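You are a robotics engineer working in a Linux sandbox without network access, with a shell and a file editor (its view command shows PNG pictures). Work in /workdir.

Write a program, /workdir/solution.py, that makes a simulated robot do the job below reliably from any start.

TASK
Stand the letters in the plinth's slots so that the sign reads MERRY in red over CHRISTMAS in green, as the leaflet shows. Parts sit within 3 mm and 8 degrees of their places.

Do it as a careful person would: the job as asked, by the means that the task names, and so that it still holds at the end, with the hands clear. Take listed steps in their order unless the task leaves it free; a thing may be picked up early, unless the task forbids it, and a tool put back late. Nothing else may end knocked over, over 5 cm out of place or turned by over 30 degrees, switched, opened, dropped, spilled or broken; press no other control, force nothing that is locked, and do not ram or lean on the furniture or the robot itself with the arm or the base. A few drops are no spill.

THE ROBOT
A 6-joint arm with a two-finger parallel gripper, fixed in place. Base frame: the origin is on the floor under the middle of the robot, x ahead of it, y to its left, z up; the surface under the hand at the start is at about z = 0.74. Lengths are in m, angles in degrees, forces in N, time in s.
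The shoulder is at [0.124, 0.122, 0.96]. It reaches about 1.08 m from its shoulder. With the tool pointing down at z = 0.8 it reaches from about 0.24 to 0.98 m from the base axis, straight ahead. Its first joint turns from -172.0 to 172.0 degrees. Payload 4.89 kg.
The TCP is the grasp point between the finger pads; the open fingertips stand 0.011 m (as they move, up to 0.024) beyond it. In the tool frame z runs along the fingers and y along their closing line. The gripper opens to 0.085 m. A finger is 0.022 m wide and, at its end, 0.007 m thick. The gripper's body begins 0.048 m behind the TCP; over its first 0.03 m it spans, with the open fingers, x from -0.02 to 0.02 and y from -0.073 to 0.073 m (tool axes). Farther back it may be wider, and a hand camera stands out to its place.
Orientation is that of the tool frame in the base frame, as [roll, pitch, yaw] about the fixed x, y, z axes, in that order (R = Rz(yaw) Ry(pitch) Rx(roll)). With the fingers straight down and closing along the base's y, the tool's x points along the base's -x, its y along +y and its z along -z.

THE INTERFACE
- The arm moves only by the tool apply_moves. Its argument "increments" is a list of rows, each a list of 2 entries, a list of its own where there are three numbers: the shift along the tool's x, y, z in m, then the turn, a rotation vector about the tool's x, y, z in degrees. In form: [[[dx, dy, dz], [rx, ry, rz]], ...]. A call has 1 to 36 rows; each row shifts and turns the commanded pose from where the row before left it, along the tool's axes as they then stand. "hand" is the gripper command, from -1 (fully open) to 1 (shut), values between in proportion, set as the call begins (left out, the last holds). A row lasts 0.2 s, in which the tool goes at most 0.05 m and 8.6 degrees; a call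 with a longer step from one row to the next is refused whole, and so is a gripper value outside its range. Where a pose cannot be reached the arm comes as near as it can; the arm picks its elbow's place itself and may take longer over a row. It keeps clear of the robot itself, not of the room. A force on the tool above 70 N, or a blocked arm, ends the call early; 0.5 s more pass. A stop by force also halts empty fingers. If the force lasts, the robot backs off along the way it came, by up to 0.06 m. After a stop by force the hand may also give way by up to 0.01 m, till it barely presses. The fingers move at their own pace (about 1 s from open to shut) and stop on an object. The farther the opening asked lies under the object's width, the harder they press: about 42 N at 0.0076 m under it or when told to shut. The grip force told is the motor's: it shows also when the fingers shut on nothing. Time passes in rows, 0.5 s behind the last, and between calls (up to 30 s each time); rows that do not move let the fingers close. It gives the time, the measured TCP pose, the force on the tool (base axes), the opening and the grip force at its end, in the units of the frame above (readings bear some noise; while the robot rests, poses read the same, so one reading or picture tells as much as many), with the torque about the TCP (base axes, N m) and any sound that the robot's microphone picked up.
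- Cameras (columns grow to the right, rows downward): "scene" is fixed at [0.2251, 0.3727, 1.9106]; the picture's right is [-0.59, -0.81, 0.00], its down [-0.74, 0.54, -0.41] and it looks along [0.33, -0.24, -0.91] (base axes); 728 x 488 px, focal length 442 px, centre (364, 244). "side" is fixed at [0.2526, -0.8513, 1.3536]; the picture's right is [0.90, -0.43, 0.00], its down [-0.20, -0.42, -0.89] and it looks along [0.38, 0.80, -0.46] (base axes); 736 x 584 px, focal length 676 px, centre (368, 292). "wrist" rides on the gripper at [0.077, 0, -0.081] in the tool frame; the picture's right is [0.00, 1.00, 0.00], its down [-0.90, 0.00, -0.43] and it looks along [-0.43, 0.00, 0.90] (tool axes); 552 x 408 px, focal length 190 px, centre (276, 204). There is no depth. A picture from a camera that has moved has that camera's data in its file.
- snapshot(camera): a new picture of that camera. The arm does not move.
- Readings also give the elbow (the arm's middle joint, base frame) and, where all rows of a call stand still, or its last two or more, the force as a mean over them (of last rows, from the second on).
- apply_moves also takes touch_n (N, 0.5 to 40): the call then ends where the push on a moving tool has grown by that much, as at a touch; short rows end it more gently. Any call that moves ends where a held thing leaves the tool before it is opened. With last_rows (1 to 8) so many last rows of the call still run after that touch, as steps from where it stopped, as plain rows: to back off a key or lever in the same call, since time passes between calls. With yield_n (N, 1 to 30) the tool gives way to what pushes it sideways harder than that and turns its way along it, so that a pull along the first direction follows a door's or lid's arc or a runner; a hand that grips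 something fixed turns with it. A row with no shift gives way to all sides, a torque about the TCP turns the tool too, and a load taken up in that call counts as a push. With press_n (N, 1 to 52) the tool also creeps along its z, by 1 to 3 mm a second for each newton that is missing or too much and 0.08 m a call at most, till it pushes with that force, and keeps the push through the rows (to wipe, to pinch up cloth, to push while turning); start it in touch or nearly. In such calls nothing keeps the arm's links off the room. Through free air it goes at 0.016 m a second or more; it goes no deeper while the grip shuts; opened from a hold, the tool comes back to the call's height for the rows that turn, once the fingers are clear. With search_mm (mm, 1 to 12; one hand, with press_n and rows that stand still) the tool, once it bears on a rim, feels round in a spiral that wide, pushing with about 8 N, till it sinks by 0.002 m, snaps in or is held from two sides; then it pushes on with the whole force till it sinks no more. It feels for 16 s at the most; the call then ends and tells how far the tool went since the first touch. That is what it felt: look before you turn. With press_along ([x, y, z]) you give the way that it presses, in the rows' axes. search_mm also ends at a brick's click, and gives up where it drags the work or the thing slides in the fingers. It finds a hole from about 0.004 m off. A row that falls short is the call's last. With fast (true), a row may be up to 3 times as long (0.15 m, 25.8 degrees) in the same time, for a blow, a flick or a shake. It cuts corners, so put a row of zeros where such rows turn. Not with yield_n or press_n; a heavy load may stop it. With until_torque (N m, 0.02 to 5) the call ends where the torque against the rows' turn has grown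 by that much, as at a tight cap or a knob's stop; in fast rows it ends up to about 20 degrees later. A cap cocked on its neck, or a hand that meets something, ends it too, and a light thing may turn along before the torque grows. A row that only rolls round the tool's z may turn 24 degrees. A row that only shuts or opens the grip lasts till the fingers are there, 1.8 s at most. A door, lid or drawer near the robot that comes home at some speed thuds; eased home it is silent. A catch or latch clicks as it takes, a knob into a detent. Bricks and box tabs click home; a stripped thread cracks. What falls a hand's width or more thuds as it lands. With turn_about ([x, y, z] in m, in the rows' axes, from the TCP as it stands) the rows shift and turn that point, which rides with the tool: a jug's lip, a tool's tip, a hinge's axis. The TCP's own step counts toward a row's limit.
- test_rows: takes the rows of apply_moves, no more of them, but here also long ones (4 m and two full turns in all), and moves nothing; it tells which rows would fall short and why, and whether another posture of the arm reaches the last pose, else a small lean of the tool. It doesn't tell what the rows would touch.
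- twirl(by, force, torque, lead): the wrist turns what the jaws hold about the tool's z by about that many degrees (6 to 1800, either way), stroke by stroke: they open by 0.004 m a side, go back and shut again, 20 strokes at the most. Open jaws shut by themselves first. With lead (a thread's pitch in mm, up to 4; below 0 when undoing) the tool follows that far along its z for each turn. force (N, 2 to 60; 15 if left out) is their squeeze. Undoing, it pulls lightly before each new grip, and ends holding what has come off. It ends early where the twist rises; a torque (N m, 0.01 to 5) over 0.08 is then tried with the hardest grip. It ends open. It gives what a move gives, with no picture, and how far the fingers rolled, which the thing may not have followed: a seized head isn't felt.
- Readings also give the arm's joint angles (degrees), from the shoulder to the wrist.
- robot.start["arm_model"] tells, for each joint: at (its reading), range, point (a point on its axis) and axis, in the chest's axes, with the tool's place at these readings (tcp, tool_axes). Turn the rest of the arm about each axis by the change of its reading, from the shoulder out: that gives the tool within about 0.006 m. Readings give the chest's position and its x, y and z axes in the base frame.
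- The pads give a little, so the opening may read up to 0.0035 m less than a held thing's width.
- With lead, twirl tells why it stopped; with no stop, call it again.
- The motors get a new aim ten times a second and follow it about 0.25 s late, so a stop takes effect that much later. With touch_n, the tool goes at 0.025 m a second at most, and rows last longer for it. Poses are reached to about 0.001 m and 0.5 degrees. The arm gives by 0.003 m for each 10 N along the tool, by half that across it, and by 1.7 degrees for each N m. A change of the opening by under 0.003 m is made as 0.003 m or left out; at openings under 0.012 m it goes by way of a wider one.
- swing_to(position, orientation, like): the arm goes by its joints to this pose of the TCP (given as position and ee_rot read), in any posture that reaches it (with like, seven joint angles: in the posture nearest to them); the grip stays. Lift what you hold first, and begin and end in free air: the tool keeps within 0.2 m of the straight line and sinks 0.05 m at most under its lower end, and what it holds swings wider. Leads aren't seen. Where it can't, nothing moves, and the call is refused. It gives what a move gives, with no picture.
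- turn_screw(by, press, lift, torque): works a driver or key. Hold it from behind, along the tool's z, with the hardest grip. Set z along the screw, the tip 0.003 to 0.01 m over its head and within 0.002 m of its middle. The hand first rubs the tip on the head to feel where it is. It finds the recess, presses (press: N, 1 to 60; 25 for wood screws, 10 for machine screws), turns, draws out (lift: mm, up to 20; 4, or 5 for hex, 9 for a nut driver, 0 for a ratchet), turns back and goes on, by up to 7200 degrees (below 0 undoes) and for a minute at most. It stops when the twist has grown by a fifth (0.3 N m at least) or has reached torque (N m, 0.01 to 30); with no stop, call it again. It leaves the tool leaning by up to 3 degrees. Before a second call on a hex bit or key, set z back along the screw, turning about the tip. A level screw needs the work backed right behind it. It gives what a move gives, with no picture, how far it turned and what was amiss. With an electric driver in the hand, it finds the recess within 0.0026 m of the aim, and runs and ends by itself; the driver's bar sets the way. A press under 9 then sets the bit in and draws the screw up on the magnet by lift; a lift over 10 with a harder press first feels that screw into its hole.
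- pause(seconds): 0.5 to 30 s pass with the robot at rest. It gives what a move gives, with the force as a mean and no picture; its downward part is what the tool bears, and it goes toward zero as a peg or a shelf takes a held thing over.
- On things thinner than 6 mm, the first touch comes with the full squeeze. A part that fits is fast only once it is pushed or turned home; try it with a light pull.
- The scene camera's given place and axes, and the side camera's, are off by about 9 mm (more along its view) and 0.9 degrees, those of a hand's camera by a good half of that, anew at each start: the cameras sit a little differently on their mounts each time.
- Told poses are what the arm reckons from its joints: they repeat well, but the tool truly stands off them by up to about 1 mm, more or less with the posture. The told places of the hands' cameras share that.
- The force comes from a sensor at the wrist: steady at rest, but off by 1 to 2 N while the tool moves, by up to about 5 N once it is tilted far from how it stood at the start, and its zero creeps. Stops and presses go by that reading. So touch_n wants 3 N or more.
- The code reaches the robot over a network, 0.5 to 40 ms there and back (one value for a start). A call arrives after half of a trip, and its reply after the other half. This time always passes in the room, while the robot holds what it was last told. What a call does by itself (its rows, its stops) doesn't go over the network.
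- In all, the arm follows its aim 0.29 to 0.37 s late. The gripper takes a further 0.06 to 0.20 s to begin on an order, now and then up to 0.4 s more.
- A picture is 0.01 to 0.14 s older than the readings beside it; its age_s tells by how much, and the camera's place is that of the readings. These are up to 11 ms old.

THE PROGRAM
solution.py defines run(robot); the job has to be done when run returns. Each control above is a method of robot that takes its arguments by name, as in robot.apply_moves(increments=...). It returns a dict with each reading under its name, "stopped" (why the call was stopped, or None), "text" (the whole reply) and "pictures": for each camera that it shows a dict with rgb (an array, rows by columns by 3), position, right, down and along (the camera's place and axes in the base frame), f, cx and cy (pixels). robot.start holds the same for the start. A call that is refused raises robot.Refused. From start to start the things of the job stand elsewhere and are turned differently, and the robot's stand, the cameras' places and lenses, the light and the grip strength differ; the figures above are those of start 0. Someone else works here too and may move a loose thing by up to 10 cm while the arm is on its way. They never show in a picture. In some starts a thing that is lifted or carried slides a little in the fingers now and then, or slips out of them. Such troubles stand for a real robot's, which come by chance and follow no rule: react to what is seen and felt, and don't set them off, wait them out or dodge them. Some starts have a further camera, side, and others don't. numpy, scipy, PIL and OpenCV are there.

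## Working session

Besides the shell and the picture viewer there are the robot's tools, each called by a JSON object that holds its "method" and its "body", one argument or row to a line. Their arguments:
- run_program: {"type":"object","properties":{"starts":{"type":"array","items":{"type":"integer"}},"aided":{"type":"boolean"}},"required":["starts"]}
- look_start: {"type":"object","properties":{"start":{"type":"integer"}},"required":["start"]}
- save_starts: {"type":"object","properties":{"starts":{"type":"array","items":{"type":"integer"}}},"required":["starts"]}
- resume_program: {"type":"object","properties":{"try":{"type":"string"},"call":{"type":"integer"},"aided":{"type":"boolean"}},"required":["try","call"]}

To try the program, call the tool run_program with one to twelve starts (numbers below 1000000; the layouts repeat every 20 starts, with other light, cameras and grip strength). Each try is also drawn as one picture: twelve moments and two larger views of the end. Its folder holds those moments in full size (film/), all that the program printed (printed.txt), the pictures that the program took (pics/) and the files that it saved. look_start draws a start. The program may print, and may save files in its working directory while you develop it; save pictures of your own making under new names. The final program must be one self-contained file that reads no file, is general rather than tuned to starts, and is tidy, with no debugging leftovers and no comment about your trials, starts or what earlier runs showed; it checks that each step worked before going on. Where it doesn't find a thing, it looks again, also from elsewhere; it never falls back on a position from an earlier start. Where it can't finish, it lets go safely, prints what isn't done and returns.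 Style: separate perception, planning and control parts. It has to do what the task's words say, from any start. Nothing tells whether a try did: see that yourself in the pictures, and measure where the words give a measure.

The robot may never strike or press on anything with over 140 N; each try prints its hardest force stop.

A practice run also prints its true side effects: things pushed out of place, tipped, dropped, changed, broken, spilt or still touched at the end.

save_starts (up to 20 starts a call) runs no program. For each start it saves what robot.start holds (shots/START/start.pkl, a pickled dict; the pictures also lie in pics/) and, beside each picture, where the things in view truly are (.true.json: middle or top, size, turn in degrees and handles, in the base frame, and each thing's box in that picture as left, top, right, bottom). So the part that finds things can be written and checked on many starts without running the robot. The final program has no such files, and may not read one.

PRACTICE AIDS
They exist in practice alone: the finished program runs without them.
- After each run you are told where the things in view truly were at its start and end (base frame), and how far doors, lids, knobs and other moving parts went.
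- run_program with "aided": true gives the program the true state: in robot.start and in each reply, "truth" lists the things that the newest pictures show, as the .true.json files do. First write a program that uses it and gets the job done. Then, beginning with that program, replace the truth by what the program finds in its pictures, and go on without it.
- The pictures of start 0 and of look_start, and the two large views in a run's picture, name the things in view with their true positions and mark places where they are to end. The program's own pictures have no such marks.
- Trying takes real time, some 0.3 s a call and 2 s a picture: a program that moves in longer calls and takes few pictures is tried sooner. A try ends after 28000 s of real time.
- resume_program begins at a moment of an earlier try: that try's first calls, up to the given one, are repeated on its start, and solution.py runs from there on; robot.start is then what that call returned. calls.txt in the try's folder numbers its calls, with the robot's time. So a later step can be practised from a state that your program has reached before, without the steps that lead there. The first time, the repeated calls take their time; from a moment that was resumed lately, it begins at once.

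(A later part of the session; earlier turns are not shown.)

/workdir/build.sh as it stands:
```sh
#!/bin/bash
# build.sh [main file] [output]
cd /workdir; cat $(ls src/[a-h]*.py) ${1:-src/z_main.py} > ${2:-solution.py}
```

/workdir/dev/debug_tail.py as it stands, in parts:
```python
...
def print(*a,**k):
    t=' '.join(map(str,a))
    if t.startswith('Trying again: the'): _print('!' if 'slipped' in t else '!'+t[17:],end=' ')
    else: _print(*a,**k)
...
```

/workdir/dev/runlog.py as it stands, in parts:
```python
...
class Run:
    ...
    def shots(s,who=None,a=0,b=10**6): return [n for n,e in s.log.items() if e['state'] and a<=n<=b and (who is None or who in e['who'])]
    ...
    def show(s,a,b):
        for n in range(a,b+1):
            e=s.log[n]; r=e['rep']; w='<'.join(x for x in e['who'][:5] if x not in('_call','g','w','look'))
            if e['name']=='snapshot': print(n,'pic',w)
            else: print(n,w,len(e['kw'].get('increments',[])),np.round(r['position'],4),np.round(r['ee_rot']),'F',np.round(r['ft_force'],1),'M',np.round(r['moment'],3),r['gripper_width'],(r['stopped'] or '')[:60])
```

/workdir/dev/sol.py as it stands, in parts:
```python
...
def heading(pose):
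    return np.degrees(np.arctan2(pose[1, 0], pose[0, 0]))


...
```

```bash
cd /workdir/dev; export OMP_NUM_THREADS=1; cat ../runs/027_start85/printed.txt | head; python - <<'EOF'
from runlog import *
R=Run('027_start85'); R.show(322,362)
for name in ('027_start91','027_start85','027_start79'):
    R=Run(name); last=None
    for n in R.shots():
        for c,ch,p,k in R.log[n]['state']['letters']:
            if c+ch=='greenI' and (last is None or np.abs(p-last).max()>1e-4): print(name,n,np.round(p[:3,3],4),round(heading(p))); last=p
EOF
```

```text
77 rM F0 d0.3,2.6,3.3; 103 rE F0; 122 rR F0; 142 rR F0; 161 rY F0; 180 gC F45 d-0.6,2.4,-6.1; 206 gH F0; 225 gR F0; 250 gI F0; 269 gS F0; 288 gT F0; 307 gM F0; 328 gA F0; ! 361 gA>t F2 d-1.1,-1.4,2.0; 378 gA F61; 397 gS>t F30; 414 gS F0; The sign reads MERRY CHRISTMAS.
calls 453 cpu 45 t 956.3
322 set_opening<_release<_r2<_insert 2 [0.6505 0.1667 0.8203] [-180.   -0.  -90.] F [-0.6  0.7  0.6] M [-0.09 -0.09  0.03] 0.0304 
323 follow<_release<_r2<_insert 5 [0.6494 0.1668 0.8561] [-180.   -0.  -90.] F [-0.7  0.5 -0.2] M [-0.08 -0.09  0.01] 0.0304 
324 set_opening<prepare<_visit<inspect 2 [0.6494 0.1667 0.8561] [-180.   -0.  -90.] F [-0.7  0.4 -0.4] M [-0.05 -0.07  0.  ] 0.0 
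325 follow<go<_visit<inspect 15 [ 0.8583 -0.1033  0.8634] [ 180.   45. -150.] F [ 1.5  0.7 -0.8] M [-0.02  0.09  0.09] 0.0 
326 pic _visit<inspect<_advance<_adv2
327 follow<go<_visit<inspect 18 [ 0.938  -0.0615  0.8637] [-180.    0.  -60.] F [-0.6  0.   0.1] M [-0.01 -0.08  0.  ] 0.0 
328 pic _visit<inspect<_advance<_adv2
329 set_opening<prepare<_approach<_take 2 [ 0.938  -0.0616  0.8636] [-180.    0.  -60.] F [-0.8  0.2  0.2] M [-0.03 -0.12 -0.01] 0.0301 
330 follow<go<_approach<_take 29 [ 0.8971 -0.1427  0.8476] [180.  -0. 100.] F [-1.   0.6  0.5] M [-0.09 -0.14 -0.01] 0.0301 
331 pic _approach<_take<carry_out
332 follow<_take<carry_out 9 [ 0.8973 -0.143   0.7942] [180.  -0.  99.] F [-0.7  0.5  0.8] M [-0.07 -0.09  0.04] 0.0301 
333 set_opening<_take<carry_out 2 [ 0.8973 -0.143   0.7942] [180.  -0.  99.] F [-0.9  0.4  0.7] M [-0.07 -0.12  0.03] 0.0122 
334 set_opening<_take<carry_out 1 [ 0.8973 -0.143   0.7942] [180.  -0.  99.] F [-1.2  0.5  0.7] M [-0.07 -0.17  0.04] 0.0122 
335 follow<_lift<_take<carry_out 8 [ 0.8973 -0.1428  0.8243] [180.  -0.  99.] F [-0.9  0.5 -0.4] M [-0.07 -0.13  0.01] 0.0122 
336 follow<go<_carry<_carry_over 29 [ 0.8735 -0.1177  0.908 ] [180.  -0. 116.] F [0.1 0.3 0.2] M [-0.05  0.01  0.01] 0.0 stopped in row 7: the held thing left the tool; the commande
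337 follow<rise<_check_hold<_carry 7 [ 0.8731 -0.1178  0.988 ] [180.  -0. 115.] F [-0.6  0.3  0. ] M [-0.07 -0.09  0.01] 0.0 
338 follow<go<_visit<_views_of 7 [ 0.7663 -0.0112  0.9488] [-180.   25.  135.] F [ 0.8 -0.6 -1. ] M [0.03 0.06 0.05] 0.0 
339 pic _visit<_views_of<search<_advance
340 follow<go<_visit<_views_of 10 [ 0.8734 -0.0642  0.9484] [180.  25.  90.] F [-0.6 -0.6 -0.7] M [ 0.03 -0.05  0.08] 0.0 
341 pic _visit<_views_of<search<_advance
342 follow<go<_visit<_views_of 6 [0.8202 0.0956 0.9494] [180.  25.  90.] F [-0.7 -1.1 -0.9] M [ 0.06 -0.08  0.1 ] 0.0 
343 pic _visit<_views_of<search<_advance
344 follow<go<_visit<_views_of 10 [ 0.926  -0.0648  0.9488] [-180.    0.   45.] F [-1.   0.3  0.3] M [-0.06 -0.12  0.02] 0.0 
345 pic _visit<_views_of<search<_advance
346 follow<go<_visit<_views_of 7 [ 0.8731 -0.2248  0.9492] [-180.   -0.   -0.] F [-1.1  0.6 -0.2] M [-0.08 -0.14  0.02] 0.0 
347 pic _visit<_views_of<search<_advance
348 follow<go<_visit<_views_of 4 [ 0.8733 -0.1184  0.9486] [-180.   -0.    0.] F [-0.8  0.1  0.2] M [-0.02 -0.12  0.02] 0.0 
349 pic _visit<_views_of<search<_advance
350 follow<go<_visit<_views_of 24 [ 0.8731 -0.1183  0.9486] [-180.    0.  180.] F [-1.1  0.6  0.1] M [-0.08 -0.15  0.01] 0.0 
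351 pic _visit<_views_of<search<_advance
352 follow<go<_visit<_views_of 5 [ 0.7662 -0.1175  0.9489] [-180.   25.  180.] F [ 1.6  0.1 -0.9] M [-0.01  0.15  0.04] 0.0 
353 pic _visit<_views_of<search<_advance
354 follow<go<_visit<_views_of 10 [ 0.7664 -0.2246  0.9492] [ 180.   25. -135.] F [ 0.3  1.1 -0.1] M [-0.12  0.05  0.  ] 0.0 
355 pic _visit<_views_of<search<_advance
356 follow<go<_visit<_views_of 10 [ 0.8741 -0.2248  0.9482] [180.  25. -90.] F [-1.4  1.   1. ] M [-0.18 -0.19 -0.08] 0.0 
357 pic _visit<_views_of<search<_advance
358 follow<go<_visit<inspect 9 [ 0.804  -0.0385  0.8643] [ 180.   45. -120.] F [0.  0.5 0.2] M [-0.06 -0.01  0.01] 0.0 
359 pic _visit<inspect<_advance<_adv2
360 follow<go<_visit<inspect 14 [ 0.884  -0.0395  0.8641] [180.  25. -60.] F [-2.5  0.7  1.7] M [-0.16 -0.4  -0.11] 0.0 
361 pic _visit<inspect<_advance<_adv2
362 set_opening<prepare<_approach<_take 2 [ 0.8842 -0.039   0.8641] [180.  25. -60.] F [-2.6  0.8  1. ] M [-0.14 -0.39 -0.11] 0.0301 
027_start91 75 [ 0.5233 -0.4059  0.747 ] 90
027_start91 238 [ 0.5232 -0.4059  0.7467] 86
027_start91 252 [0.5977 0.006  0.7522] -90
027_start91 265 [0.5974 0.006  0.7522] -90
027_start91 271 [0.5979 0.0063 0.7522] -90
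027_start91 284 [0.5978 0.0062 0.7522] -90
027_start91 290 [0.5977 0.006  0.7522] -90
027_start91 303 [0.5976 0.0058 0.7522] -90
027_start91 309 [0.5977 0.006  0.7522] -90
027_start91 322 [0.5977 0.006  0.7522] -90
027_start91 328 [0.5975 0.0059 0.7522] -90
027_start91 341 [0.5974 0.0062 0.7522] -90
027_start91 347 [0.5975 0.0063 0.7522] -90
027_start91 349 [0.5978 0.006  0.7522] -90
027_start85 75 [ 0.5791 -0.1088  0.7459] -82
027_start85 253 [ 0.5788 -0.1085  0.7457] -88
027_start85 267 [0.6494 0.3053 0.7509] -90
027_start85 280 [0.6496 0.3053 0.7509] -90
027_start85 286 [0.6494 0.3053 0.7509] -90
027_start85 299 [0.6495 0.3052 0.7509] -90
027_start85 305 [0.6494 0.3051 0.7509] -90
027_start85 320 [0.6497 0.3052 0.7509] -90
027_start85 326 [0.6494 0.3054 0.7509] -90
027_start85 389 [0.6495 0.3057 0.7509] -90
027_start85 395 [0.6488 0.3057 0.7509] -90
027_start85 425 [0.6484 0.3054 0.7509] -90
027_start85 431 [0.6481 0.3052 0.7509] -90
027_start85 433 [0.6499 0.3055 0.7509] -90
027_start79 75 [ 0.5752 -0.2077  0.7474] -90
027_start79 257 [ 0.5754 -0.208   0.7463] -90
027_start79 271 [0.6484 0.2056 0.7519] -90
027_start79 285 [0.6486 0.2059 0.7519] -90
027_start79 291 [0.6485 0.2061 0.7519] -90
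027_start79 321 [0.6484 0.2057 0.7519] -90
027_start79 327 [0.6483 0.2059 0.7519] -90
027_start79 341 [0.6484 0.2057 0.7519] -90
027_start79 347 [0.6483 0.2058 0.7519] -90
027_start79 379 [0.6486 0.2054 0.7519] -90
027_start79 385 [0.6486 0.2056 0.7519] -90
027_start79 398 [0.6485 0.2058 0.7519] -90
027_start79 404 [0.6488 0.206  0.7519] -90
027_start79 406 [0.6484 0.2059 0.7519] -90
```

```bash
cd /workdir; ./build.sh; cp solution.py dev/cand_028.py; wc -l solution.py; awk 'length>125' solution.py; grep -n -i -E "debug|DBG|truth|pickle|open\(|STRESS|print\(" solution.py; python3 -m pyflakes solution.py; python3 -c "import solution"; grep -n "#" solution.py | grep -v "=====" 
```

```text
2519 solution.py
2495:            print(f"Trying again: {mishap}.")
2514:        print(f"Stopped: {error}.")
2517:        print("Not in place:", ", ".join(str(slot) for slot in job.scene.empty_slots))
2519:        print("The sign reads MERRY CHRISTMAS.")
23:# Geometry
135:# The shapes of the parts and of the hand
138:# A letter's frame: x along the reading direction, y from its front to its back, z up from the tenon's end.
149:# The sign's rows, each with its place in the plinth's frame: x to the back, z up from the table.
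157:# The leaflet's frame lies in the middle of its lower edge, with x to the back.
205:# The centre lines of the strokes, in mm.
334:    slot: Slot = None  # that it is home in
335:    views: tuple = ()  # that show it in this pose
336:    staged: bool = False  # whether it has been put on a free spot
386:        # Bars from one point (y, z) to another, with their radius and half their extent along x, in mm.
421:# Perception: pictures, the camera's calibration, the plinth and the leaflet
730:# Perception: the letters
735:HEAP_SIZE = 4000  # points; a larger lump of paint is not a letter
1067:    # Edges have to fit both across and along the plinth. Where its letters hide them, these have to fit instead.
1075:# Perception: the scene as a whole
1158:        self.heaps = np.zeros((0, 3))  # points of large things that are as red as the letters
1159:        self.failed_grasps = []  # poses of the tool
1330:# Planning: reach, clearance, routes and viewpoints
1480:        # The ways to try, each with its margin and with how fast the gap has to widen to that from the ends.
1481:        # What is held gets more room if there is any, as it may slide down in the fingers.
1579:# Planning: grasps and transfers
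1582:# Pairs of opposite edges by which a letter can be pinched, in mm: the x and z of the middle between them,
1583:# their distance and their length.
1599:    pose: np.ndarray  # of the tool, in the letter's frame
1643:            # The fingertip's leading corner goes just short of the far face, or else well beyond the edge.
1688:    pull: np.ndarray  # the shift that frees the gripped letter before it is lifted
1708:NEAREST_X = 0.34  # to the robot at which a letter is left
1712:# The shifts along each slide. Its first stretch is left out, as the letter may touch something where it lies.
1804:        # The camera sees most when it is on the side where the row is still empty.
2020:# Control
2243:        self.letter = None  # that the hand holds
2245:        self.unloaded = 0.0  # the upward force that the wrist felt before it took the letter
2246:        self.plinth_sought = False  # whether the last insertion was broken off to look for the plinth
2318:            # The pads centre the letter between them; along them it is gripped where the tool has really come to.
2401:            # A letter that topples on the rim sinks too, but it turns the hand with it.
2428:# The job
2513:    except Exception as error:  # whatever it is, the hand has to let go safely
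python3.13: No module named pyflakes
```

{"method": "run_program", "body": {
  "starts": [100,101,102,103,104,105,106,107,108,109]
}}

```text
start 100: the program ran to its end; ended at 1067 s after 506 calls; force stops 0; side effects: none; picture: runs/028_start100/film.png
truly, at the start (base frame, m): red letter m middle [0.812, 0.368, 0.776], turned 91.0 degrees; red letter e middle [0.584, -0.234, 0.782], turned -90.0 degrees; red letter r middle [0.457, -0.261, 0.776], turned 95.0 degrees; red letter r middle [0.838, -0.375, 0.776], turned -144.0 degrees; red letter y middle [0.644, -0.306, 0.782], turned -90.0 degrees; green letter c middle [0.495, 0.193, 0.776], turned -157.0 degrees; green letter h middle [0.36, 0.218, 0.776], turned -91.0 degrees; green letter r middle [0.845, -0.214, 0.776], turned 132.0 degrees; green letter i middle [0.527, -0.136, 0.746], turned 53.0 degrees; green letter s middle [0.506, 0.097, 0.776], turned -20.0 degrees; green letter t middle [0.402, 0.377, 0.776], turned 62.0 degrees; green letter m middle [0.676, 0.524, 0.75], turned 176.0 degrees; green letter a middle [0.79, -0.251, 0.776], turned -31.0 degrees; green letter s middle [0.809, 0.44, 0.776], turned -18.0 degrees; stepped sign plinth middle [0.634, 0.06, 0.781], turned -90.0 degrees; red letter o middle [0.704, -0.234, 0.782], turned -90.0 degrees
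truly, at the end (base frame, m): red letter m middle [0.674, 0.152, 0.844], turned -90.0 degrees; red letter e middle [0.674, 0.106, 0.844], turned -90.0 degrees; red letter r middle [0.674, 0.014, 0.844], turned -90.0 degrees; red letter r middle [0.674, 0.06, 0.844], turned -90.0 degrees; red letter y middle [0.674, -0.032, 0.844], turned 90.0 degrees; green letter c middle [0.598, 0.244, 0.788], turned -90.0 degrees; green letter h middle [0.598, 0.198, 0.788], turned 90.0 degrees; green letter r middle [0.598, 0.152, 0.788], turned -90.0 degrees; green letter i middle [0.598, 0.106, 0.788], turned 90.0 degrees; green letter s middle [0.598, -0.124, 0.788], turned -90.0 degrees; green letter t middle [0.598, 0.014, 0.788], turned 90.0 degrees; green letter m middle [0.598, -0.032, 0.788], turned 90.0 degrees; green letter a middle [0.598, -0.078, 0.788], turned 90.0 degrees; green letter s middle [0.598, 0.06, 0.788], turned -90.0 degrees; stepped sign plinth middle [0.634, 0.06, 0.781], turned -90.0 degrees; green letter n middle [0.524, 0.354, 0.782], turned -90.0 degrees
Trying again: the green I could not be picked up.
Trying again: the green M could not be picked up.
Trying again: the green M could not be picked up.
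The sign reads MERRY CHRISTMAS.

start 101: the program ran to its end; ended at 819 s after 387 calls; force stops 0; side effects: none; picture: runs/028_start101/film.png
truly, at the start (base frame, m): red letter m middle [0.73, 0.318, 0.776], turned 53.0 degrees; red letter e middle [0.584, -0.134, 0.782], turned -90.0 degrees; red letter r middle [0.461, -0.053, 0.776], turned -33.0 degrees; red letter r middle [0.871, -0.262, 0.776], turned -97.0 degrees; red letter y middle [0.585, -0.081, 0.776], turned -174.0 degrees; green letter c middle [0.785, 0.618, 0.776], turned -165.0 degrees; green letter h middle [0.585, 0.631, 0.751], turned -5.0 degrees; green letter r middle [0.819, -0.108, 0.776], turned -92.0 degrees; green letter i middle [0.466, -0.2, 0.776], turned -101.0 degrees; green letter s middle [0.438, 0.512, 0.776], turned -158.0 degrees; green letter t middle [0.793, 0.436, 0.776], turned -142.0 degrees; green letter m middle [0.481, 0.16, 0.776], turned 123.0 degrees; green letter a middle [0.864, -0.116, 0.776], turned -38.0 degrees; green letter s middle [0.464, 0.274, 0.776], turned 107.0 degrees; red letter o middle [0.704, -0.134, 0.782], turned -90.0 degrees; dark letter holder middle [0.614, -0.17, 0.75], turned -90.0 degrees
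truly, at the end (base frame, m): red letter m middle [0.674, 0.253, 0.844], turned 90.0 degrees; red letter e middle [0.674, 0.207, 0.844], turned -90.0 degrees; red letter r middle [0.674, 0.114, 0.844], turned -90.0 degrees; red letter r middle [0.674, 0.16, 0.844], turned -90.0 degrees; red letter y middle [0.674, 0.068, 0.844], turned 90.0 degrees; green letter c middle [0.598, 0.345, 0.788], turned -90.0 degrees; green letter h middle [0.598, 0.299, 0.788], turned 90.0 degrees; green letter r middle [0.598, 0.252, 0.788], turned -90.0 degrees; green letter i middle [0.598, 0.206, 0.788], turned 90.0 degrees; green letter s middle [0.598, -0.024, 0.788], turned -90.0 degrees; green letter t middle [0.598, 0.114, 0.788], turned -90.0 degrees; green letter m middle [0.598, 0.068, 0.788], turned -90.0 degrees; green letter a middle [0.598, 0.022, 0.788], turned -90.0 degrees; green letter s middle [0.598, 0.16, 0.788], turned -90.0 degrees; stepped sign plinth middle [0.634, 0.16, 0.781], turned -90.0 degrees; red letter o middle [0.704, -0.134, 0.782], turned -90.0 degrees
The sign reads MERRY CHRISTMAS.

start 102: the program ran to its end; ended at 808 s after 370 calls; force stops 0; side effects: none; picture: runs/028_start102/film.png
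truly, at the start (base frame, m): red letter m middle [0.543, 0.521, 0.776], turned -108.0 degrees; red letter e middle [0.408, -0.369, 0.776], turned -87.0 degrees; red letter r middle [0.487, -0.06, 0.776], turned 67.0 degrees; red letter r middle [0.772, -0.203, 0.776], turned 179.0 degrees; red letter y middle [0.884, -0.273, 0.776], turned 129.0 degrees; green letter c middle [0.764, 0.473, 0.776], turned 0.0 degrees; green letter h middle [0.769, 0.559, 0.776], turned 103.0 degrees; green letter r middle [0.804, -0.362, 0.776], turned 173.0 degrees; green letter i middle [0.554, -0.185, 0.776], turned 162.0 degrees; green letter s middle [0.483, 0.276, 0.776], turned -153.0 degrees; green letter t middle [0.424, 0.4, 0.776], turned -143.0 degrees; green letter m middle [0.49, 0.144, 0.776], turned -92.0 degrees; green letter a middle [0.753, -0.063, 0.776], turned -58.0 degrees; green letter s middle [0.877, 0.396, 0.776], turned 42.0 degrees; green letter n middle [0.524, 0.354, 0.782], turned -90.0 degrees; pale letter holder middle [0.614, 0.39, 0.75], turned -90.0 degrees
truly, at the end (base frame, m): red letter m middle [0.674, 0.153, 0.844], turned -90.0 degrees; red letter e middle [0.674, 0.106, 0.844], turned -90.0 degrees; red letter r middle [0.674, 0.015, 0.844], turned -90.0 degrees; red letter r middle [0.674, 0.061, 0.844], turned -90.0 degrees; red letter y middle [0.674, -0.031, 0.844], turned -90.0 degrees; green letter c middle [0.598, 0.244, 0.788], turned -90.0 degrees; green letter h middle [0.598, 0.198, 0.788], turned -90.0 degrees; green letter r middle [0.598, 0.152, 0.788], turned -90.0 degrees; green letter i middle [0.598, 0.107, 0.788], turned -90.0 degrees; green letter s middle [0.598, -0.124, 0.788], turned -90.0 degrees; green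 letter t middle [0.598, 0.015, 0.788], turned -90.0 degrees; green letter m middle [0.598, -0.032, 0.788], turned 90.0 degrees; green letter a middle [0.598, -0.077, 0.788], turned 90.0 degrees; green letter s middle [0.598, 0.061, 0.788], turned -90.0 degrees; stepped sign plinth middle [0.634, 0.06, 0.781], turned -90.0 degrees; green letter n middle [0.524, 0.354, 0.782], turned -90.0 degrees
The sign reads MERRY CHRISTMAS.

start 103: the program ran to its end; ended at 993 s after 465 calls; force stops 0; side effects: none; picture: runs/028_start103/film.png
truly, at the start (base frame, m): red letter m middle [0.946, 0.418, 0.776], turned 145.0 degrees; red letter e middle [0.895, -0.135, 0.776], turned -175.0 degrees; red letter r middle [0.626, 0.088, 0.776], turned -66.0 degrees; red letter r middle [0.874, -0.18, 0.776], turned 121.0 degrees; red letter y middle [0.54, -0.221, 0.776], turned 110.0 degrees; green letter c middle [0.573, 0.253, 0.776], turned 165.0 degrees; green letter h middle [0.546, 0.339, 0.776], turned -12.0 degrees; green letter r middle [0.804, -0.206, 0.782], turned -90.0 degrees; green letter i middle [0.532, -0.171, 0.776], turned 4.0 degrees; green letter s middle [0.609, 0.153, 0.776], turned 46.0 degrees; green letter t middle [0.61, 0.369, 0.776], turned -76.0 degrees; green letter m middle [0.555, 0.377, 0.776], turned 164.0 degrees; green letter a middle [0.956, -0.183, 0.776], turned -101.0 degrees; green letter s middle [0.668, 0.604, 0.776], turned -147.0 degrees; stepped sign plinth middle [0.734, 0.16, 0.781], turned -90.0 degrees; red letter o middle [0.804, -0.134, 0.782], turned -90.0 degrees
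truly, at the end (base frame, m): red letter m middle [0.774, 0.252, 0.844], turned -90.0 degrees; red letter e middle [0.774, 0.206, 0.844], turned -90.0 degrees; red letter r middle [0.774, 0.114, 0.844], turned -90.0 degrees; red letter r middle [0.774, 0.16, 0.844], turned -90.0 degrees; red letter y middle [0.774, 0.068, 0.844], turned 90.0 degrees; green letter c middle [0.698, 0.344, 0.788], turned -90.0 degrees; green letter h middle [0.698, 0.298, 0.788], turned -90.0 degrees; green letter r middle [0.698, 0.252, 0.788], turned -90.0 degrees; green letter i middle [0.698, 0.206, 0.788], turned -90.0 degrees; green letter s middle [0.698, -0.024, 0.788], turned -90.0 degrees; green letter t middle [0.698, 0.114, 0.788], turned -90.0 degrees; green letter m middle [0.698, 0.068, 0.788], turned -90.0 degrees; green letter a middle [0.698, 0.022, 0.788], turned -90.0 degrees; green letter s middle [0.698, 0.16, 0.788], turned -90.0 degrees; stepped sign plinth middle [0.734, 0.16, 0.781], turned -90.0 degrees; red letter o middle [0.804, -0.134, 0.782], turned -90.0 degrees
Trying again: the green C slipped out of the fingers.
The sign reads MERRY CHRISTMAS.

start 104: the program ran to its end; ended at 1720 s after 897 calls; force stops 0; side effects: none; picture: runs/028_start104/film.png
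truly, at the start (base frame, m): red letter m middle [0.809, 0.511, 0.776], turned 79.0 degrees; red letter e middle [0.807, -0.064, 0.776], turned -85.0 degrees; red letter r middle [0.474, 0.077, 0.776], turned 78.0 degrees; red letter r middle [0.5, -0.179, 0.759], turned -77.0 degrees; red letter y middle [0.848, -0.029, 0.776], turned -97.0 degrees; green letter c middle [0.399, 0.52, 0.776], turned 34.0 degrees; green letter h middle [0.537, 0.731, 0.776], turned -92.0 degrees; green letter r middle [0.71, -0.136, 0.782], turned -78.0 degrees; green letter i middle [0.729, 0.094, 0.776], turned 76.0 degrees; green letter s middle [0.854, 0.537, 0.776], turned -140.0 degrees; green letter t middle [0.512, 0.257, 0.776], turned 169.0 degrees; green letter m middle [0.522, 0.387, 0.776], turned 101.0 degrees; green letter a middle [0.861, -0.08, 0.776], turned 26.0 degrees; green letter s middle [0.382, 0.425, 0.776], turned 139.0 degrees; stepped sign plinth middle [0.634, 0.21, 0.781], turned -90.0 degrees; leaflet middle [0.886, 0.227, 0.873], turned -89.0 degrees
truly, at the end (base frame, m): red letter m middle [0.674, 0.302, 0.844], turned 90.0 degrees; red letter e middle [0.674, 0.256, 0.844], turned -90.0 degrees; red letter r middle [0.674, 0.211, 0.844], turned -90.0 degrees; red letter r middle [0.674, 0.164, 0.844], turned -90.0 degrees; red letter y middle [0.674, 0.118, 0.844], turned -90.0 degrees; green letter c middle [0.598, 0.395, 0.788], turned -90.0 degrees; green letter h middle [0.598, 0.348, 0.788], turned -90.0 degrees; green letter r middle [0.598, 0.302, 0.788], turned -90.0 degrees; green letter i middle [0.598, 0.257, 0.788], turned -90.0 degrees; green letter s middle [0.598, 0.21, 0.788], turned -90.0 degrees; green letter t middle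 [0.598, 0.165, 0.788], turned 90.0 degrees; green letter m middle [0.598, 0.118, 0.788], turned 90.0 degrees; green letter a middle [0.598, 0.072, 0.788], turned 90.0 degrees; green letter s middle [0.598, 0.026, 0.788], turned -90.0 degrees; stepped sign plinth middle [0.634, 0.21, 0.781], turned -90.0 degrees; red letter o middle [0.695, -0.066, 0.782], turned -78.0 degrees
Trying again: the red R is not as it was seen.
Trying again: the red R is not as it was seen.
Trying again: the red R is not as it was seen.
Trying again: the red R is not as it was seen.
Trying again: the red R is not as it was seen.
Trying again: the red R could not be picked up.
Trying again: the red R is not as it was seen.
Trying again: the red R is not as it was seen.
Trying again: the red R is not as it was seen.
Trying again: the red R is not as it was seen.
Trying again: the red R is not as it was seen.
Trying again: the red R is not as it was seen.
Trying again: the red R is not as it was seen.
Trying again: the red R is not as it was seen.
Trying again: the red R is not as it was seen.
Trying again: the red R is not as it was seen.
Trying again: the red R could not be picked up.
The sign reads MERRY CHRISTMAS.

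start 105: the program ran to its end; ended at 928 s after 432 calls; force stops 0; side effects: none; picture: runs/028_start105/film.png
truly, at the start (base frame, m): red letter m middle [0.518, 0.692, 0.776], turned -23.0 degrees; red letter e middle [0.48, -0.11, 0.776], turned 15.0 degrees; red letter r middle [0.53, 0.162, 0.776], turned -108.0 degrees; red letter r middle [0.952, -0.07, 0.776], turned 160.0 degrees; red letter y middle [0.853, -0.038, 0.776], turned 38.0 degrees; green letter c middle [0.823, 0.751, 0.776], turned 41.0 degrees; green letter h middle [0.489, 0.418, 0.776], turned -143.0 degrees; green letter r middle [0.78, 0.079, 0.776], turned 52.0 degrees; green letter i middle [0.577, -0.108, 0.782], turned -88.0 degrees; green letter s middle [0.547, 0.383, 0.776], turned -120.0 degrees; green letter t middle [0.487, 0.286, 0.776], turned 78.0 degrees; green letter m middle [0.78, 0.433, 0.776], turned -120.0 degrees; green letter a middle [0.896, -0.142, 0.776], turned -80.0 degrees; green letter s middle [0.882, 0.524, 0.776], turned 37.0 degrees; stepped sign plinth middle [0.684, 0.26, 0.781], turned -90.0 degrees; red letter o middle [0.755, -0.029, 0.782], turned -88.0 degrees
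truly, at the end (base frame, m): red letter m middle [0.724, 0.352, 0.844], turned -90.0 degrees; red letter e middle [0.724, 0.306, 0.844], turned -90.0 degrees; red letter r middle [0.724, 0.214, 0.844], turned -90.0 degrees; red letter r middle [0.724, 0.26, 0.844], turned -90.0 degrees; red letter y middle [0.724, 0.169, 0.844], turned 90.0 degrees; green letter c middle [0.648, 0.444, 0.788], turned -90.0 degrees; green letter h middle [0.648, 0.398, 0.788], turned -90.0 degrees; green letter r middle [0.648, 0.352, 0.788], turned -90.0 degrees; green letter i middle [0.648, 0.306, 0.788], turned -90.0 degrees; green letter s middle [0.648, 0.261, 0.788], turned -90.0 degrees; green letter t middle [0.648, 0.214, 0.788], turned 90.0 degrees; green letter m middle [0.648, 0.168, 0.788], turned 90.0 degrees; green letter a middle [0.648, 0.122, 0.788], turned 90.0 degrees; green letter s middle [0.648, 0.076, 0.788], turned -90.0 degrees; stepped sign plinth middle [0.684, 0.26, 0.781], turned -90.0 degrees; dark letter holder middle [0.666, -0.068, 0.75], turned -88.0 degrees
Trying again: the plinth is not where it was.
The sign reads MERRY CHRISTMAS.

start 106: the program ran to its end; ended at 968 s after 443 calls; force stops 0; side effects: none; picture: runs/028_start106/film.png
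truly, at the start (base frame, m): red letter m middle [0.835, 0.422, 0.776], turned -78.0 degrees; red letter e middle [0.496, 0.116, 0.776], turned 140.0 degrees; red letter r middle [0.532, 0.035, 0.776], turned 53.0 degrees; red letter r middle [0.569, -0.246, 0.782], turned -95.0 degrees; red letter y middle [0.879, -0.204, 0.776], turned 12.0 degrees; green letter c middle [0.466, 0.218, 0.776], turned 88.0 degrees; green letter h middle [0.87, 0.508, 0.776], turned -89.0 degrees; green letter r middle [0.777, -0.287, 0.759], turned -8.0 degrees; green letter i middle [0.421, -0.301, 0.776], turned -131.0 degrees; green letter s middle [0.746, 0.004, 0.776], turned -58.0 degrees; green letter t middle [0.523, 0.277, 0.776], turned -4.0 degrees; green letter m middle [0.345, 0.294, 0.776], turned -15.0 degrees; green letter a middle [0.85, -0.154, 0.776], turned 169.0 degrees; green letter s middle [0.773, 0.465, 0.776], turned -174.0 degrees; stepped sign plinth middle [0.634, 0.11, 0.781], turned -90.0 degrees; red letter o middle [0.695, -0.185, 0.782], turned -95.0 degrees
truly, at the end (base frame, m): red letter m middle [0.674, 0.202, 0.844], turned 90.0 degrees; red letter e middle [0.674, 0.156, 0.844], turned -90.0 degrees; red letter r middle [0.674, 0.064, 0.844], turned -90.0 degrees; red letter r middle [0.674, 0.11, 0.844], turned -90.0 degrees; red letter y middle [0.674, 0.018, 0.844], turned 90.0 degrees; green letter c middle [0.598, 0.294, 0.788], turned -90.0 degrees; green letter h middle [0.598, 0.248, 0.788], turned 90.0 degrees; green letter r middle [0.598, 0.202, 0.788], turned -90.0 degrees; green letter i middle [0.598, 0.156, 0.788], turned -91.0 degrees; green letter s middle [0.598, -0.074, 0.788], turned -90.0 degrees; green letter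 t middle [0.598, 0.064, 0.788], turned -90.0 degrees; green letter m middle [0.598, 0.018, 0.788], turned 90.0 degrees; green letter a middle [0.598, -0.028, 0.788], turned -90.0 degrees; green letter s middle [0.598, 0.11, 0.788], turned -90.0 degrees; stepped sign plinth middle [0.634, 0.11, 0.781], turned -90.0 degrees; green letter n middle [0.524, 0.404, 0.782], turned -90.0 degrees
Trying again: the green C is not where it was.
The sign reads MERRY CHRISTMAS.

start 107: the program ran to its end; ended at 1039 s after 482 calls; force stops 0; side effects: none; picture: runs/028_start107/film.png
truly, at the start (base frame, m): red letter m middle [0.904, 0.387, 0.776], turned 158.0 degrees; red letter e middle [0.928, -0.37, 0.776], turned -26.0 degrees; red letter r middle [0.488, -0.205, 0.776], turned 112.0 degrees; red letter r middle [0.887, -0.207, 0.776], turned 112.0 degrees; red letter y middle [0.817, -0.198, 0.776], turned 178.0 degrees; green letter c middle [0.874, 0.487, 0.776], turned 32.0 degrees; green letter h middle [0.569, 0.107, 0.776], turned 85.0 degrees; green letter r middle [0.827, -0.266, 0.776], turned -154.0 degrees; green letter i middle [0.484, -0.319, 0.776], turned -2.0 degrees; green letter s middle [0.499, 0.347, 0.776], turned -110.0 degrees; green letter t middle [0.433, 0.255, 0.776], turned -114.0 degrees; green letter m middle [0.797, 0.08, 0.776], turned 102.0 degrees; green letter a middle [0.87, -0.325, 0.776], turned 89.0 degrees; green letter s middle [0.513, 0.451, 0.776], turned 161.0 degrees; red christmas t-shirt middle [0.675, -0.456, 0.782], its own corners (two of the hem, then the upper outer ends) [[0.668, -0.384, 0.746], [0.686, -0.454, 0.745], [0.574, -0.499, 0.745], [0.755, -0.404, 0.745]], the middle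 of its top edge [0.66, -0.515, 0.751], 18% lying open; washing tray middle [0.664, -0.452, 0.751], turned 180.0 degrees
truly, at the end (base frame, m): red letter m middle [0.724, 0.152, 0.844], turned 90.0 degrees; red letter e middle [0.724, 0.106, 0.844], turned -90.0 degrees; red letter r middle [0.724, 0.014, 0.844], turned -90.0 degrees; red letter r middle [0.724, 0.06, 0.844], turned -90.0 degrees; red letter y middle [0.724, -0.032, 0.844], turned -90.0 degrees; green letter c middle [0.648, 0.244, 0.788], turned -90.0 degrees; green letter h middle [0.648, 0.198, 0.788], turned -90.0 degrees; green letter r middle [0.648, 0.152, 0.788], turned -90.0 degrees; green letter i middle [0.648, 0.106, 0.788], turned -90.0 degrees; green letter s middle [0.648, -0.124, 0.788], turned -90.0 degrees; green letter t middle [0.648, 0.014, 0.788], turned 90.0 degrees; green letter m middle [0.648, -0.032, 0.788], turned 90.0 degrees; green letter a middle [0.648, -0.078, 0.788], turned 90.0 degrees; green letter s middle [0.648, 0.06, 0.788], turned -90.0 degrees; stepped sign plinth middle [0.684, 0.06, 0.781], turned -90.0 degrees; green letter n middle [0.591, 0.339, 0.782], turned -90.0 degrees
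Trying again: the green T slipped out of the fingers.
Trying again: the green T slipped out of the fingers.
The sign reads MERRY CHRISTMAS.

start 108: the program ran to its end; ended at 847 s after 391 calls; force stops 0; side effects: none; picture: runs/028_start108/film.png
truly, at the start (base frame, m): red letter m middle [0.584, 0.551, 0.776], turned 76.0 degrees; red letter e middle [0.584, -0.184, 0.782], turned -90.0 degrees; red letter r middle [0.491, -0.054, 0.776], turned -147.0 degrees; red letter r middle [0.584, -0.256, 0.782], turned -90.0 degrees; red letter y middle [0.808, -0.157, 0.776], turned 178.0 degrees; green letter c middle [0.523, 0.593, 0.776], turned -105.0 degrees; green letter h middle [0.48, 0.535, 0.776], turned 16.0 degrees; green letter r middle [0.82, -0.299, 0.776], turned 158.0 degrees; green letter i middle [0.441, -0.236, 0.776], turned -131.0 degrees; green letter s middle [0.409, 0.281, 0.776], turned 171.0 degrees; green letter t middle [0.526, 0.258, 0.776], turned 110.0 degrees; green letter m middle [0.826, 0.46, 0.776], turned -49.0 degrees; green letter a middle [0.644, -0.184, 0.782], turned -90.0 degrees; green letter s middle [0.845, 0.402, 0.776], turned 87.0 degrees; red letter o middle [0.704, -0.184, 0.782], turned -90.0 degrees; stepped sign plinth middle [0.634, 0.11, 0.781], turned -90.0 degrees
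truly, at the end (base frame, m): red letter m middle [0.674, 0.202, 0.844], turned 90.0 degrees; red letter e middle [0.674, 0.156, 0.844], turned -90.0 degrees; red letter r middle [0.674, 0.064, 0.844], turned -90.0 degrees; red letter r middle [0.674, 0.11, 0.844], turned -90.0 degrees; red letter y middle [0.674, 0.018, 0.844], turned 90.0 degrees; green letter c middle [0.598, 0.294, 0.788], turned -90.0 degrees; green letter h middle [0.598, 0.248, 0.788], turned 90.0 degrees; green letter r middle [0.598, 0.202, 0.788], turned -90.0 degrees; green letter i middle [0.598, 0.156, 0.788], turned -90.0 degrees; green letter s middle [0.598, 0.11, 0.788], turned -90.0 degrees; green letter t middle [0.598, 0.064, 0.788], turned -90.0 degrees; green letter m middle [0.598, 0.018, 0.788], turned 90.0 degrees; green letter a middle [0.598, -0.028, 0.788], turned -90.0 degrees; green letter s middle [0.598, -0.074, 0.788], turned -90.0 degrees; stepped sign plinth middle [0.634, 0.11, 0.781], turned -90.0 degrees; green letter n middle [0.524, 0.404, 0.782], turned -90.0 degrees
The sign reads MERRY CHRISTMAS.

start 109: the program ran to its end; ended at 1070 s after 476 calls; force stops 0; side effects: none; picture: runs/028_start109/film.png
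truly, at the start (base frame, m): red letter m middle [0.731, 0.18, 0.776], turned 73.0 degrees; red letter e middle [0.415, -0.366, 0.776], turned -130.0 degrees; red letter r middle [0.448, -0.108, 0.776], turned 126.0 degrees; red letter r middle [0.901, -0.207, 0.776], turned 12.0 degrees; red letter y middle [0.801, -0.248, 0.776], turned -79.0 degrees; green letter c middle [0.808, 0.339, 0.776], turned 82.0 degrees; green letter h middle [0.798, 0.429, 0.776], turned -155.0 degrees; green letter r middle [0.739, -0.149, 0.776], turned -128.0 degrees; green letter i middle [0.645, -0.187, 0.776], turned 7.0 degrees; green letter s middle [0.544, 0.524, 0.776], turned 107.0 degrees; green letter t middle [0.608, 0.493, 0.776], turned -19.0 degrees; green letter m middle [0.359, 0.354, 0.776], turned 157.0 degrees; green letter a middle [0.792, -0.309, 0.776], turned -16.0 degrees; green letter s middle [0.513, 0.166, 0.776], turned 170.0 degrees; dark letter holder middle [0.614, -0.27, 0.75], turned -90.0 degrees; red christmas t-shirt middle [0.625, -0.456, 0.782], its own corners (two of the hem, then the upper outer ends) [[0.618, -0.384, 0.746], [0.636, -0.454, 0.745], [0.524, -0.499, 0.745], [0.705, -0.404, 0.745]], the middle of its top edge [0.61, -0.515, 0.751], 18% lying open
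truly, at the end (base frame, m): red letter m middle [0.674, 0.152, 0.844], turned -90.0 degrees; red letter e middle [0.674, 0.106, 0.844], turned -90.0 degrees; red letter r middle [0.674, 0.06, 0.844], turned -90.0 degrees; red letter r middle [0.674, 0.014, 0.844], turned -90.0 degrees; red letter y middle [0.674, -0.032, 0.844], turned 90.0 degrees; green letter c middle [0.598, 0.244, 0.788], turned -90.0 degrees; green letter h middle [0.598, 0.198, 0.788], turned -90.0 degrees; green letter r middle [0.598, 0.152, 0.788], turned -90.0 degrees; green letter i middle [0.598, 0.106, 0.788], turned 90.0 degrees; green letter s middle [0.598, 0.06, 0.788], turned -90.0 degrees; green letter t middle [0.598, 0.014, 0.788], turned -90.0 degrees; green letter m middle [0.598, -0.032, 0.788], turned -90.0 degrees; green letter a middle [0.598, -0.078, 0.788], turned 90.0 degrees; green letter s middle [0.598, -0.124, 0.788], turned -90.0 degrees; stepped sign plinth middle [0.634, 0.06, 0.781], turned -90.0 degrees; green letter n middle [0.524, 0.354, 0.782], turned -90.0 degrees
Trying again: the red Y slipped out of the fingers.
Trying again: the green M slipped out of the fingers.
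The sign reads MERRY CHRISTMAS.
```

View /workdir/runs/028_start104/film.png

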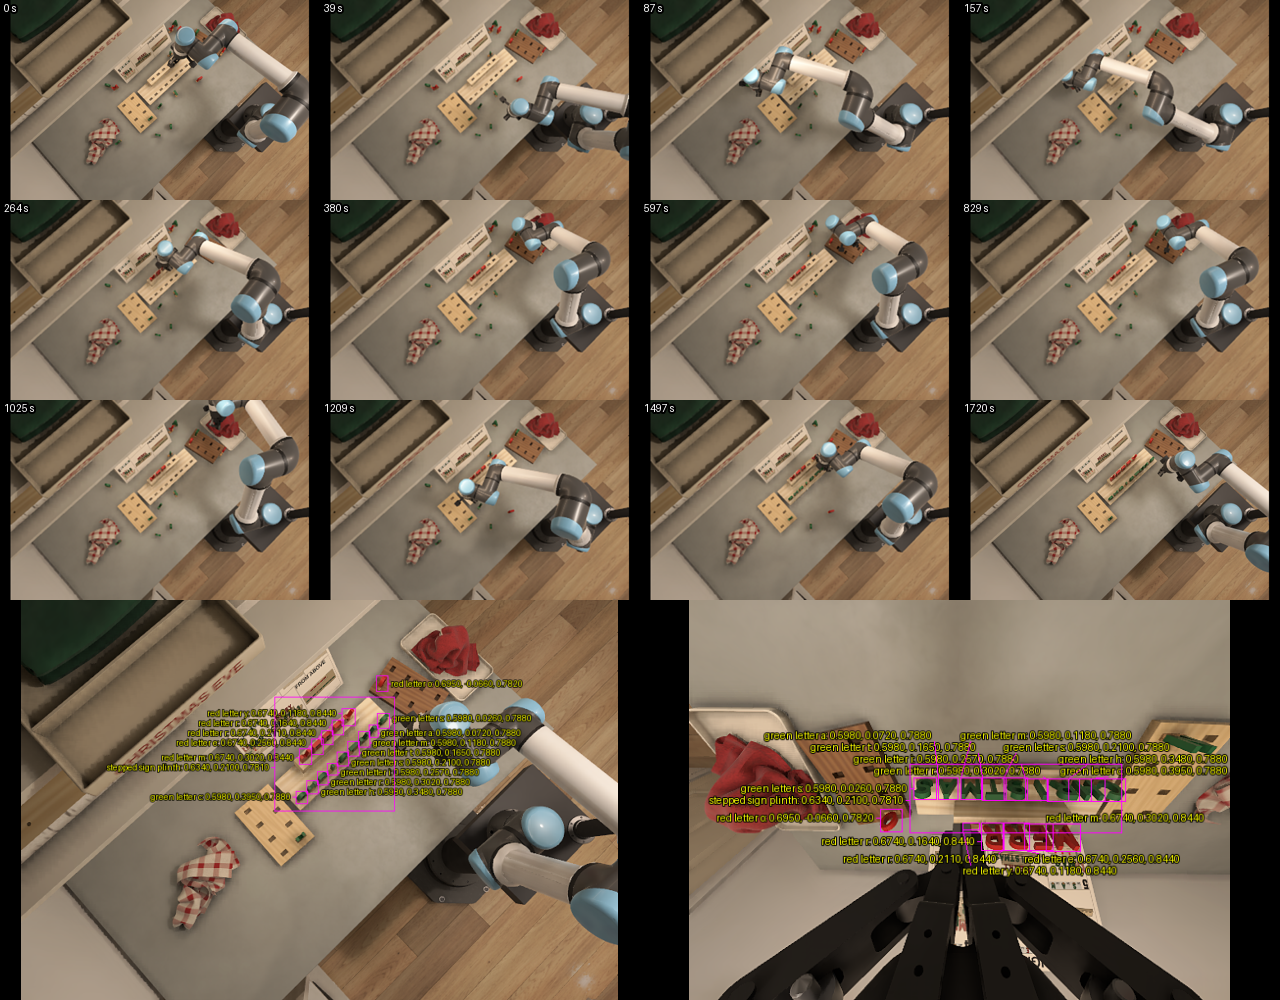

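```bash
cd /workdir; cp solution.py dev/good_028.py; ls runs/028_start104 ; ls runs/028_start104/pics | wc -l; sed -n 110,200p runs/028_start104/calls.txt | cut -c1-150; cat dev/mont.py
```

```text
calls.txt
film
film.png
pics
printed.txt
solution.py
714
110 215.3 s apply_moves
111 217.1 s apply_moves
112 221.2 s apply_moves
113 221.3 s snapshot
114 229.2 s apply_moves
115 230.5 s apply_moves
116 230.5 s snapshot
117 232.2 s apply_moves
118 235.3 s apply_moves
119 235.3 s snapshot
120 238.5 s apply_moves
121 240.2 s apply_moves
122 241.1 s apply_moves
123 243.4 s apply_moves
124 249.7 s apply_moves
125 249.7 s snapshot
126 264.0 s apply_moves
127 264.9 s apply_moves
128 264.9 s snapshot
129 270.0 s apply_moves
130 271.5 s apply_moves
131 273.2 s apply_moves
132 274.7 s apply_moves
133 279.1 s apply_moves
134 279.1 s snapshot
135 286.0 s apply_moves
136 286.1 s snapshot
137 289.0 s apply_moves
138 291.7 s apply_moves
139 291.7 s snapshot
140 293.8 s apply_moves
141 295.9 s apply_moves
142 295.9 s snapshot
143 298.6 s apply_moves
144 298.7 s snapshot
145 301.4 s apply_moves
146 301.4 s snapshot
147 303.1 s apply_moves
148 303.2 s snapshot
149 308.1 s apply_moves
150 308.1 s snapshot
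151 310.8 s apply_moves
152 310.9 s snapshot
153 312.8 s apply_moves
154 312.8 s snapshot
155 316.7 s apply_moves
156 316.8 s snapshot
157 318.5 s apply_moves
158 318.5 s snapshot
159 320.2 s apply_moves
160 320.2 s snapshot
161 326.2 s apply_moves
162 326.3 s snapshot
163 334.0 s apply_moves
164 334.0 s snapshot
165 336.3 s apply_moves
166 339.6 s apply_moves
167 339.6 s snapshot
168 341.5 s apply_moves
169 343.6 s apply_moves
170 343.7 s snapshot
171 346.4 s apply_moves
172 346.4 s snapshot
173 349.1 s apply_moves
174 349.2 s snapshot
175 350.9 s apply_moves
176 350.9 s snapshot
177 355.8 s apply_moves
178 355.9 s snapshot
179 358.6 s apply_moves
180 358.6 s snapshot
181 360.5 s apply_moves
182 360.5 s snapshot
183 364.4 s apply_moves
184 364.5 s snapshot
185 366.2 s apply_moves
186 366.2 s snapshot
187 367.9 s apply_moves
188 368.0 s snapshot
189 373.5 s apply_moves
190 373.5 s snapshot
191 380.4 s apply_moves
192 380.5 s snapshot
193 383.9 s apply_moves
194 386.5 s apply_moves
195 386.6 s snapshot
196 388.6 s apply_moves
197 390.7 s apply_moves
198 390.8 s snapshot
199 393.5 s apply_moves
200 393.5 s snapshot
"""mont.py RUNDIR call... -> viz/mont.png"""
import sys,glob,os,cv2,json,numpy as np
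class Pics:
    def __init__(s,name):
        s.dir='/workdir/runs/'+name
        files=sorted(int(os.path.basename(f).split('_')[0]) for f in glob.glob(s.dir+'/pics/*_wrist.json'))
        s.shots=[int(l.split()[0]) for l in open(s.dir+'/calls.txt') if 'snapshot' in l]
        s.time={int(l.split()[0]):float(l.split()[1]) for l in open(s.dir+'/calls.txt')}
        s.file=dict(zip([0]+s.shots,files)); s.n=(len(files),len(s.shots))
    def pic(s,n):
        n=s.file[n]; p=json.load(open(f'{s.dir}/pics/{n:03d}_wrist.json')); p['rgb']=np.ascontiguousarray(cv2.imread(f'{s.dir}/pics/{n:03d}_wrist.png')[...,::-1]); return p
if __name__=='__main__':
    P=Pics(sys.argv[1]); print(P.n); ims=[]
    for n in map(int,sys.argv[2:]):
        p=P.pic(n); im=cv2.resize(p['rgb'][...,::-1],None,fx=0.75,fy=0.75,interpolation=cv2.INTER_AREA).copy(); cv2.putText(im,f"{n} {np.round(p['position'],2)}",(4,16),0,0.5,(0,255,255),1); ims.append(im)
    while len(ims)%4: ims.append(ims[0]*0)
    cv2.imwrite('/workdir/viz/mont.png',np.vstack([np.hstack(ims[i:i+4]) for i in range(0,len(ims),4)]))
```

```bash
cd /workdir/dev; python mont.py 028_start104 134 136 139 142 144 146 162 164 167 190 192 195
```

```text
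(355, 354)
```

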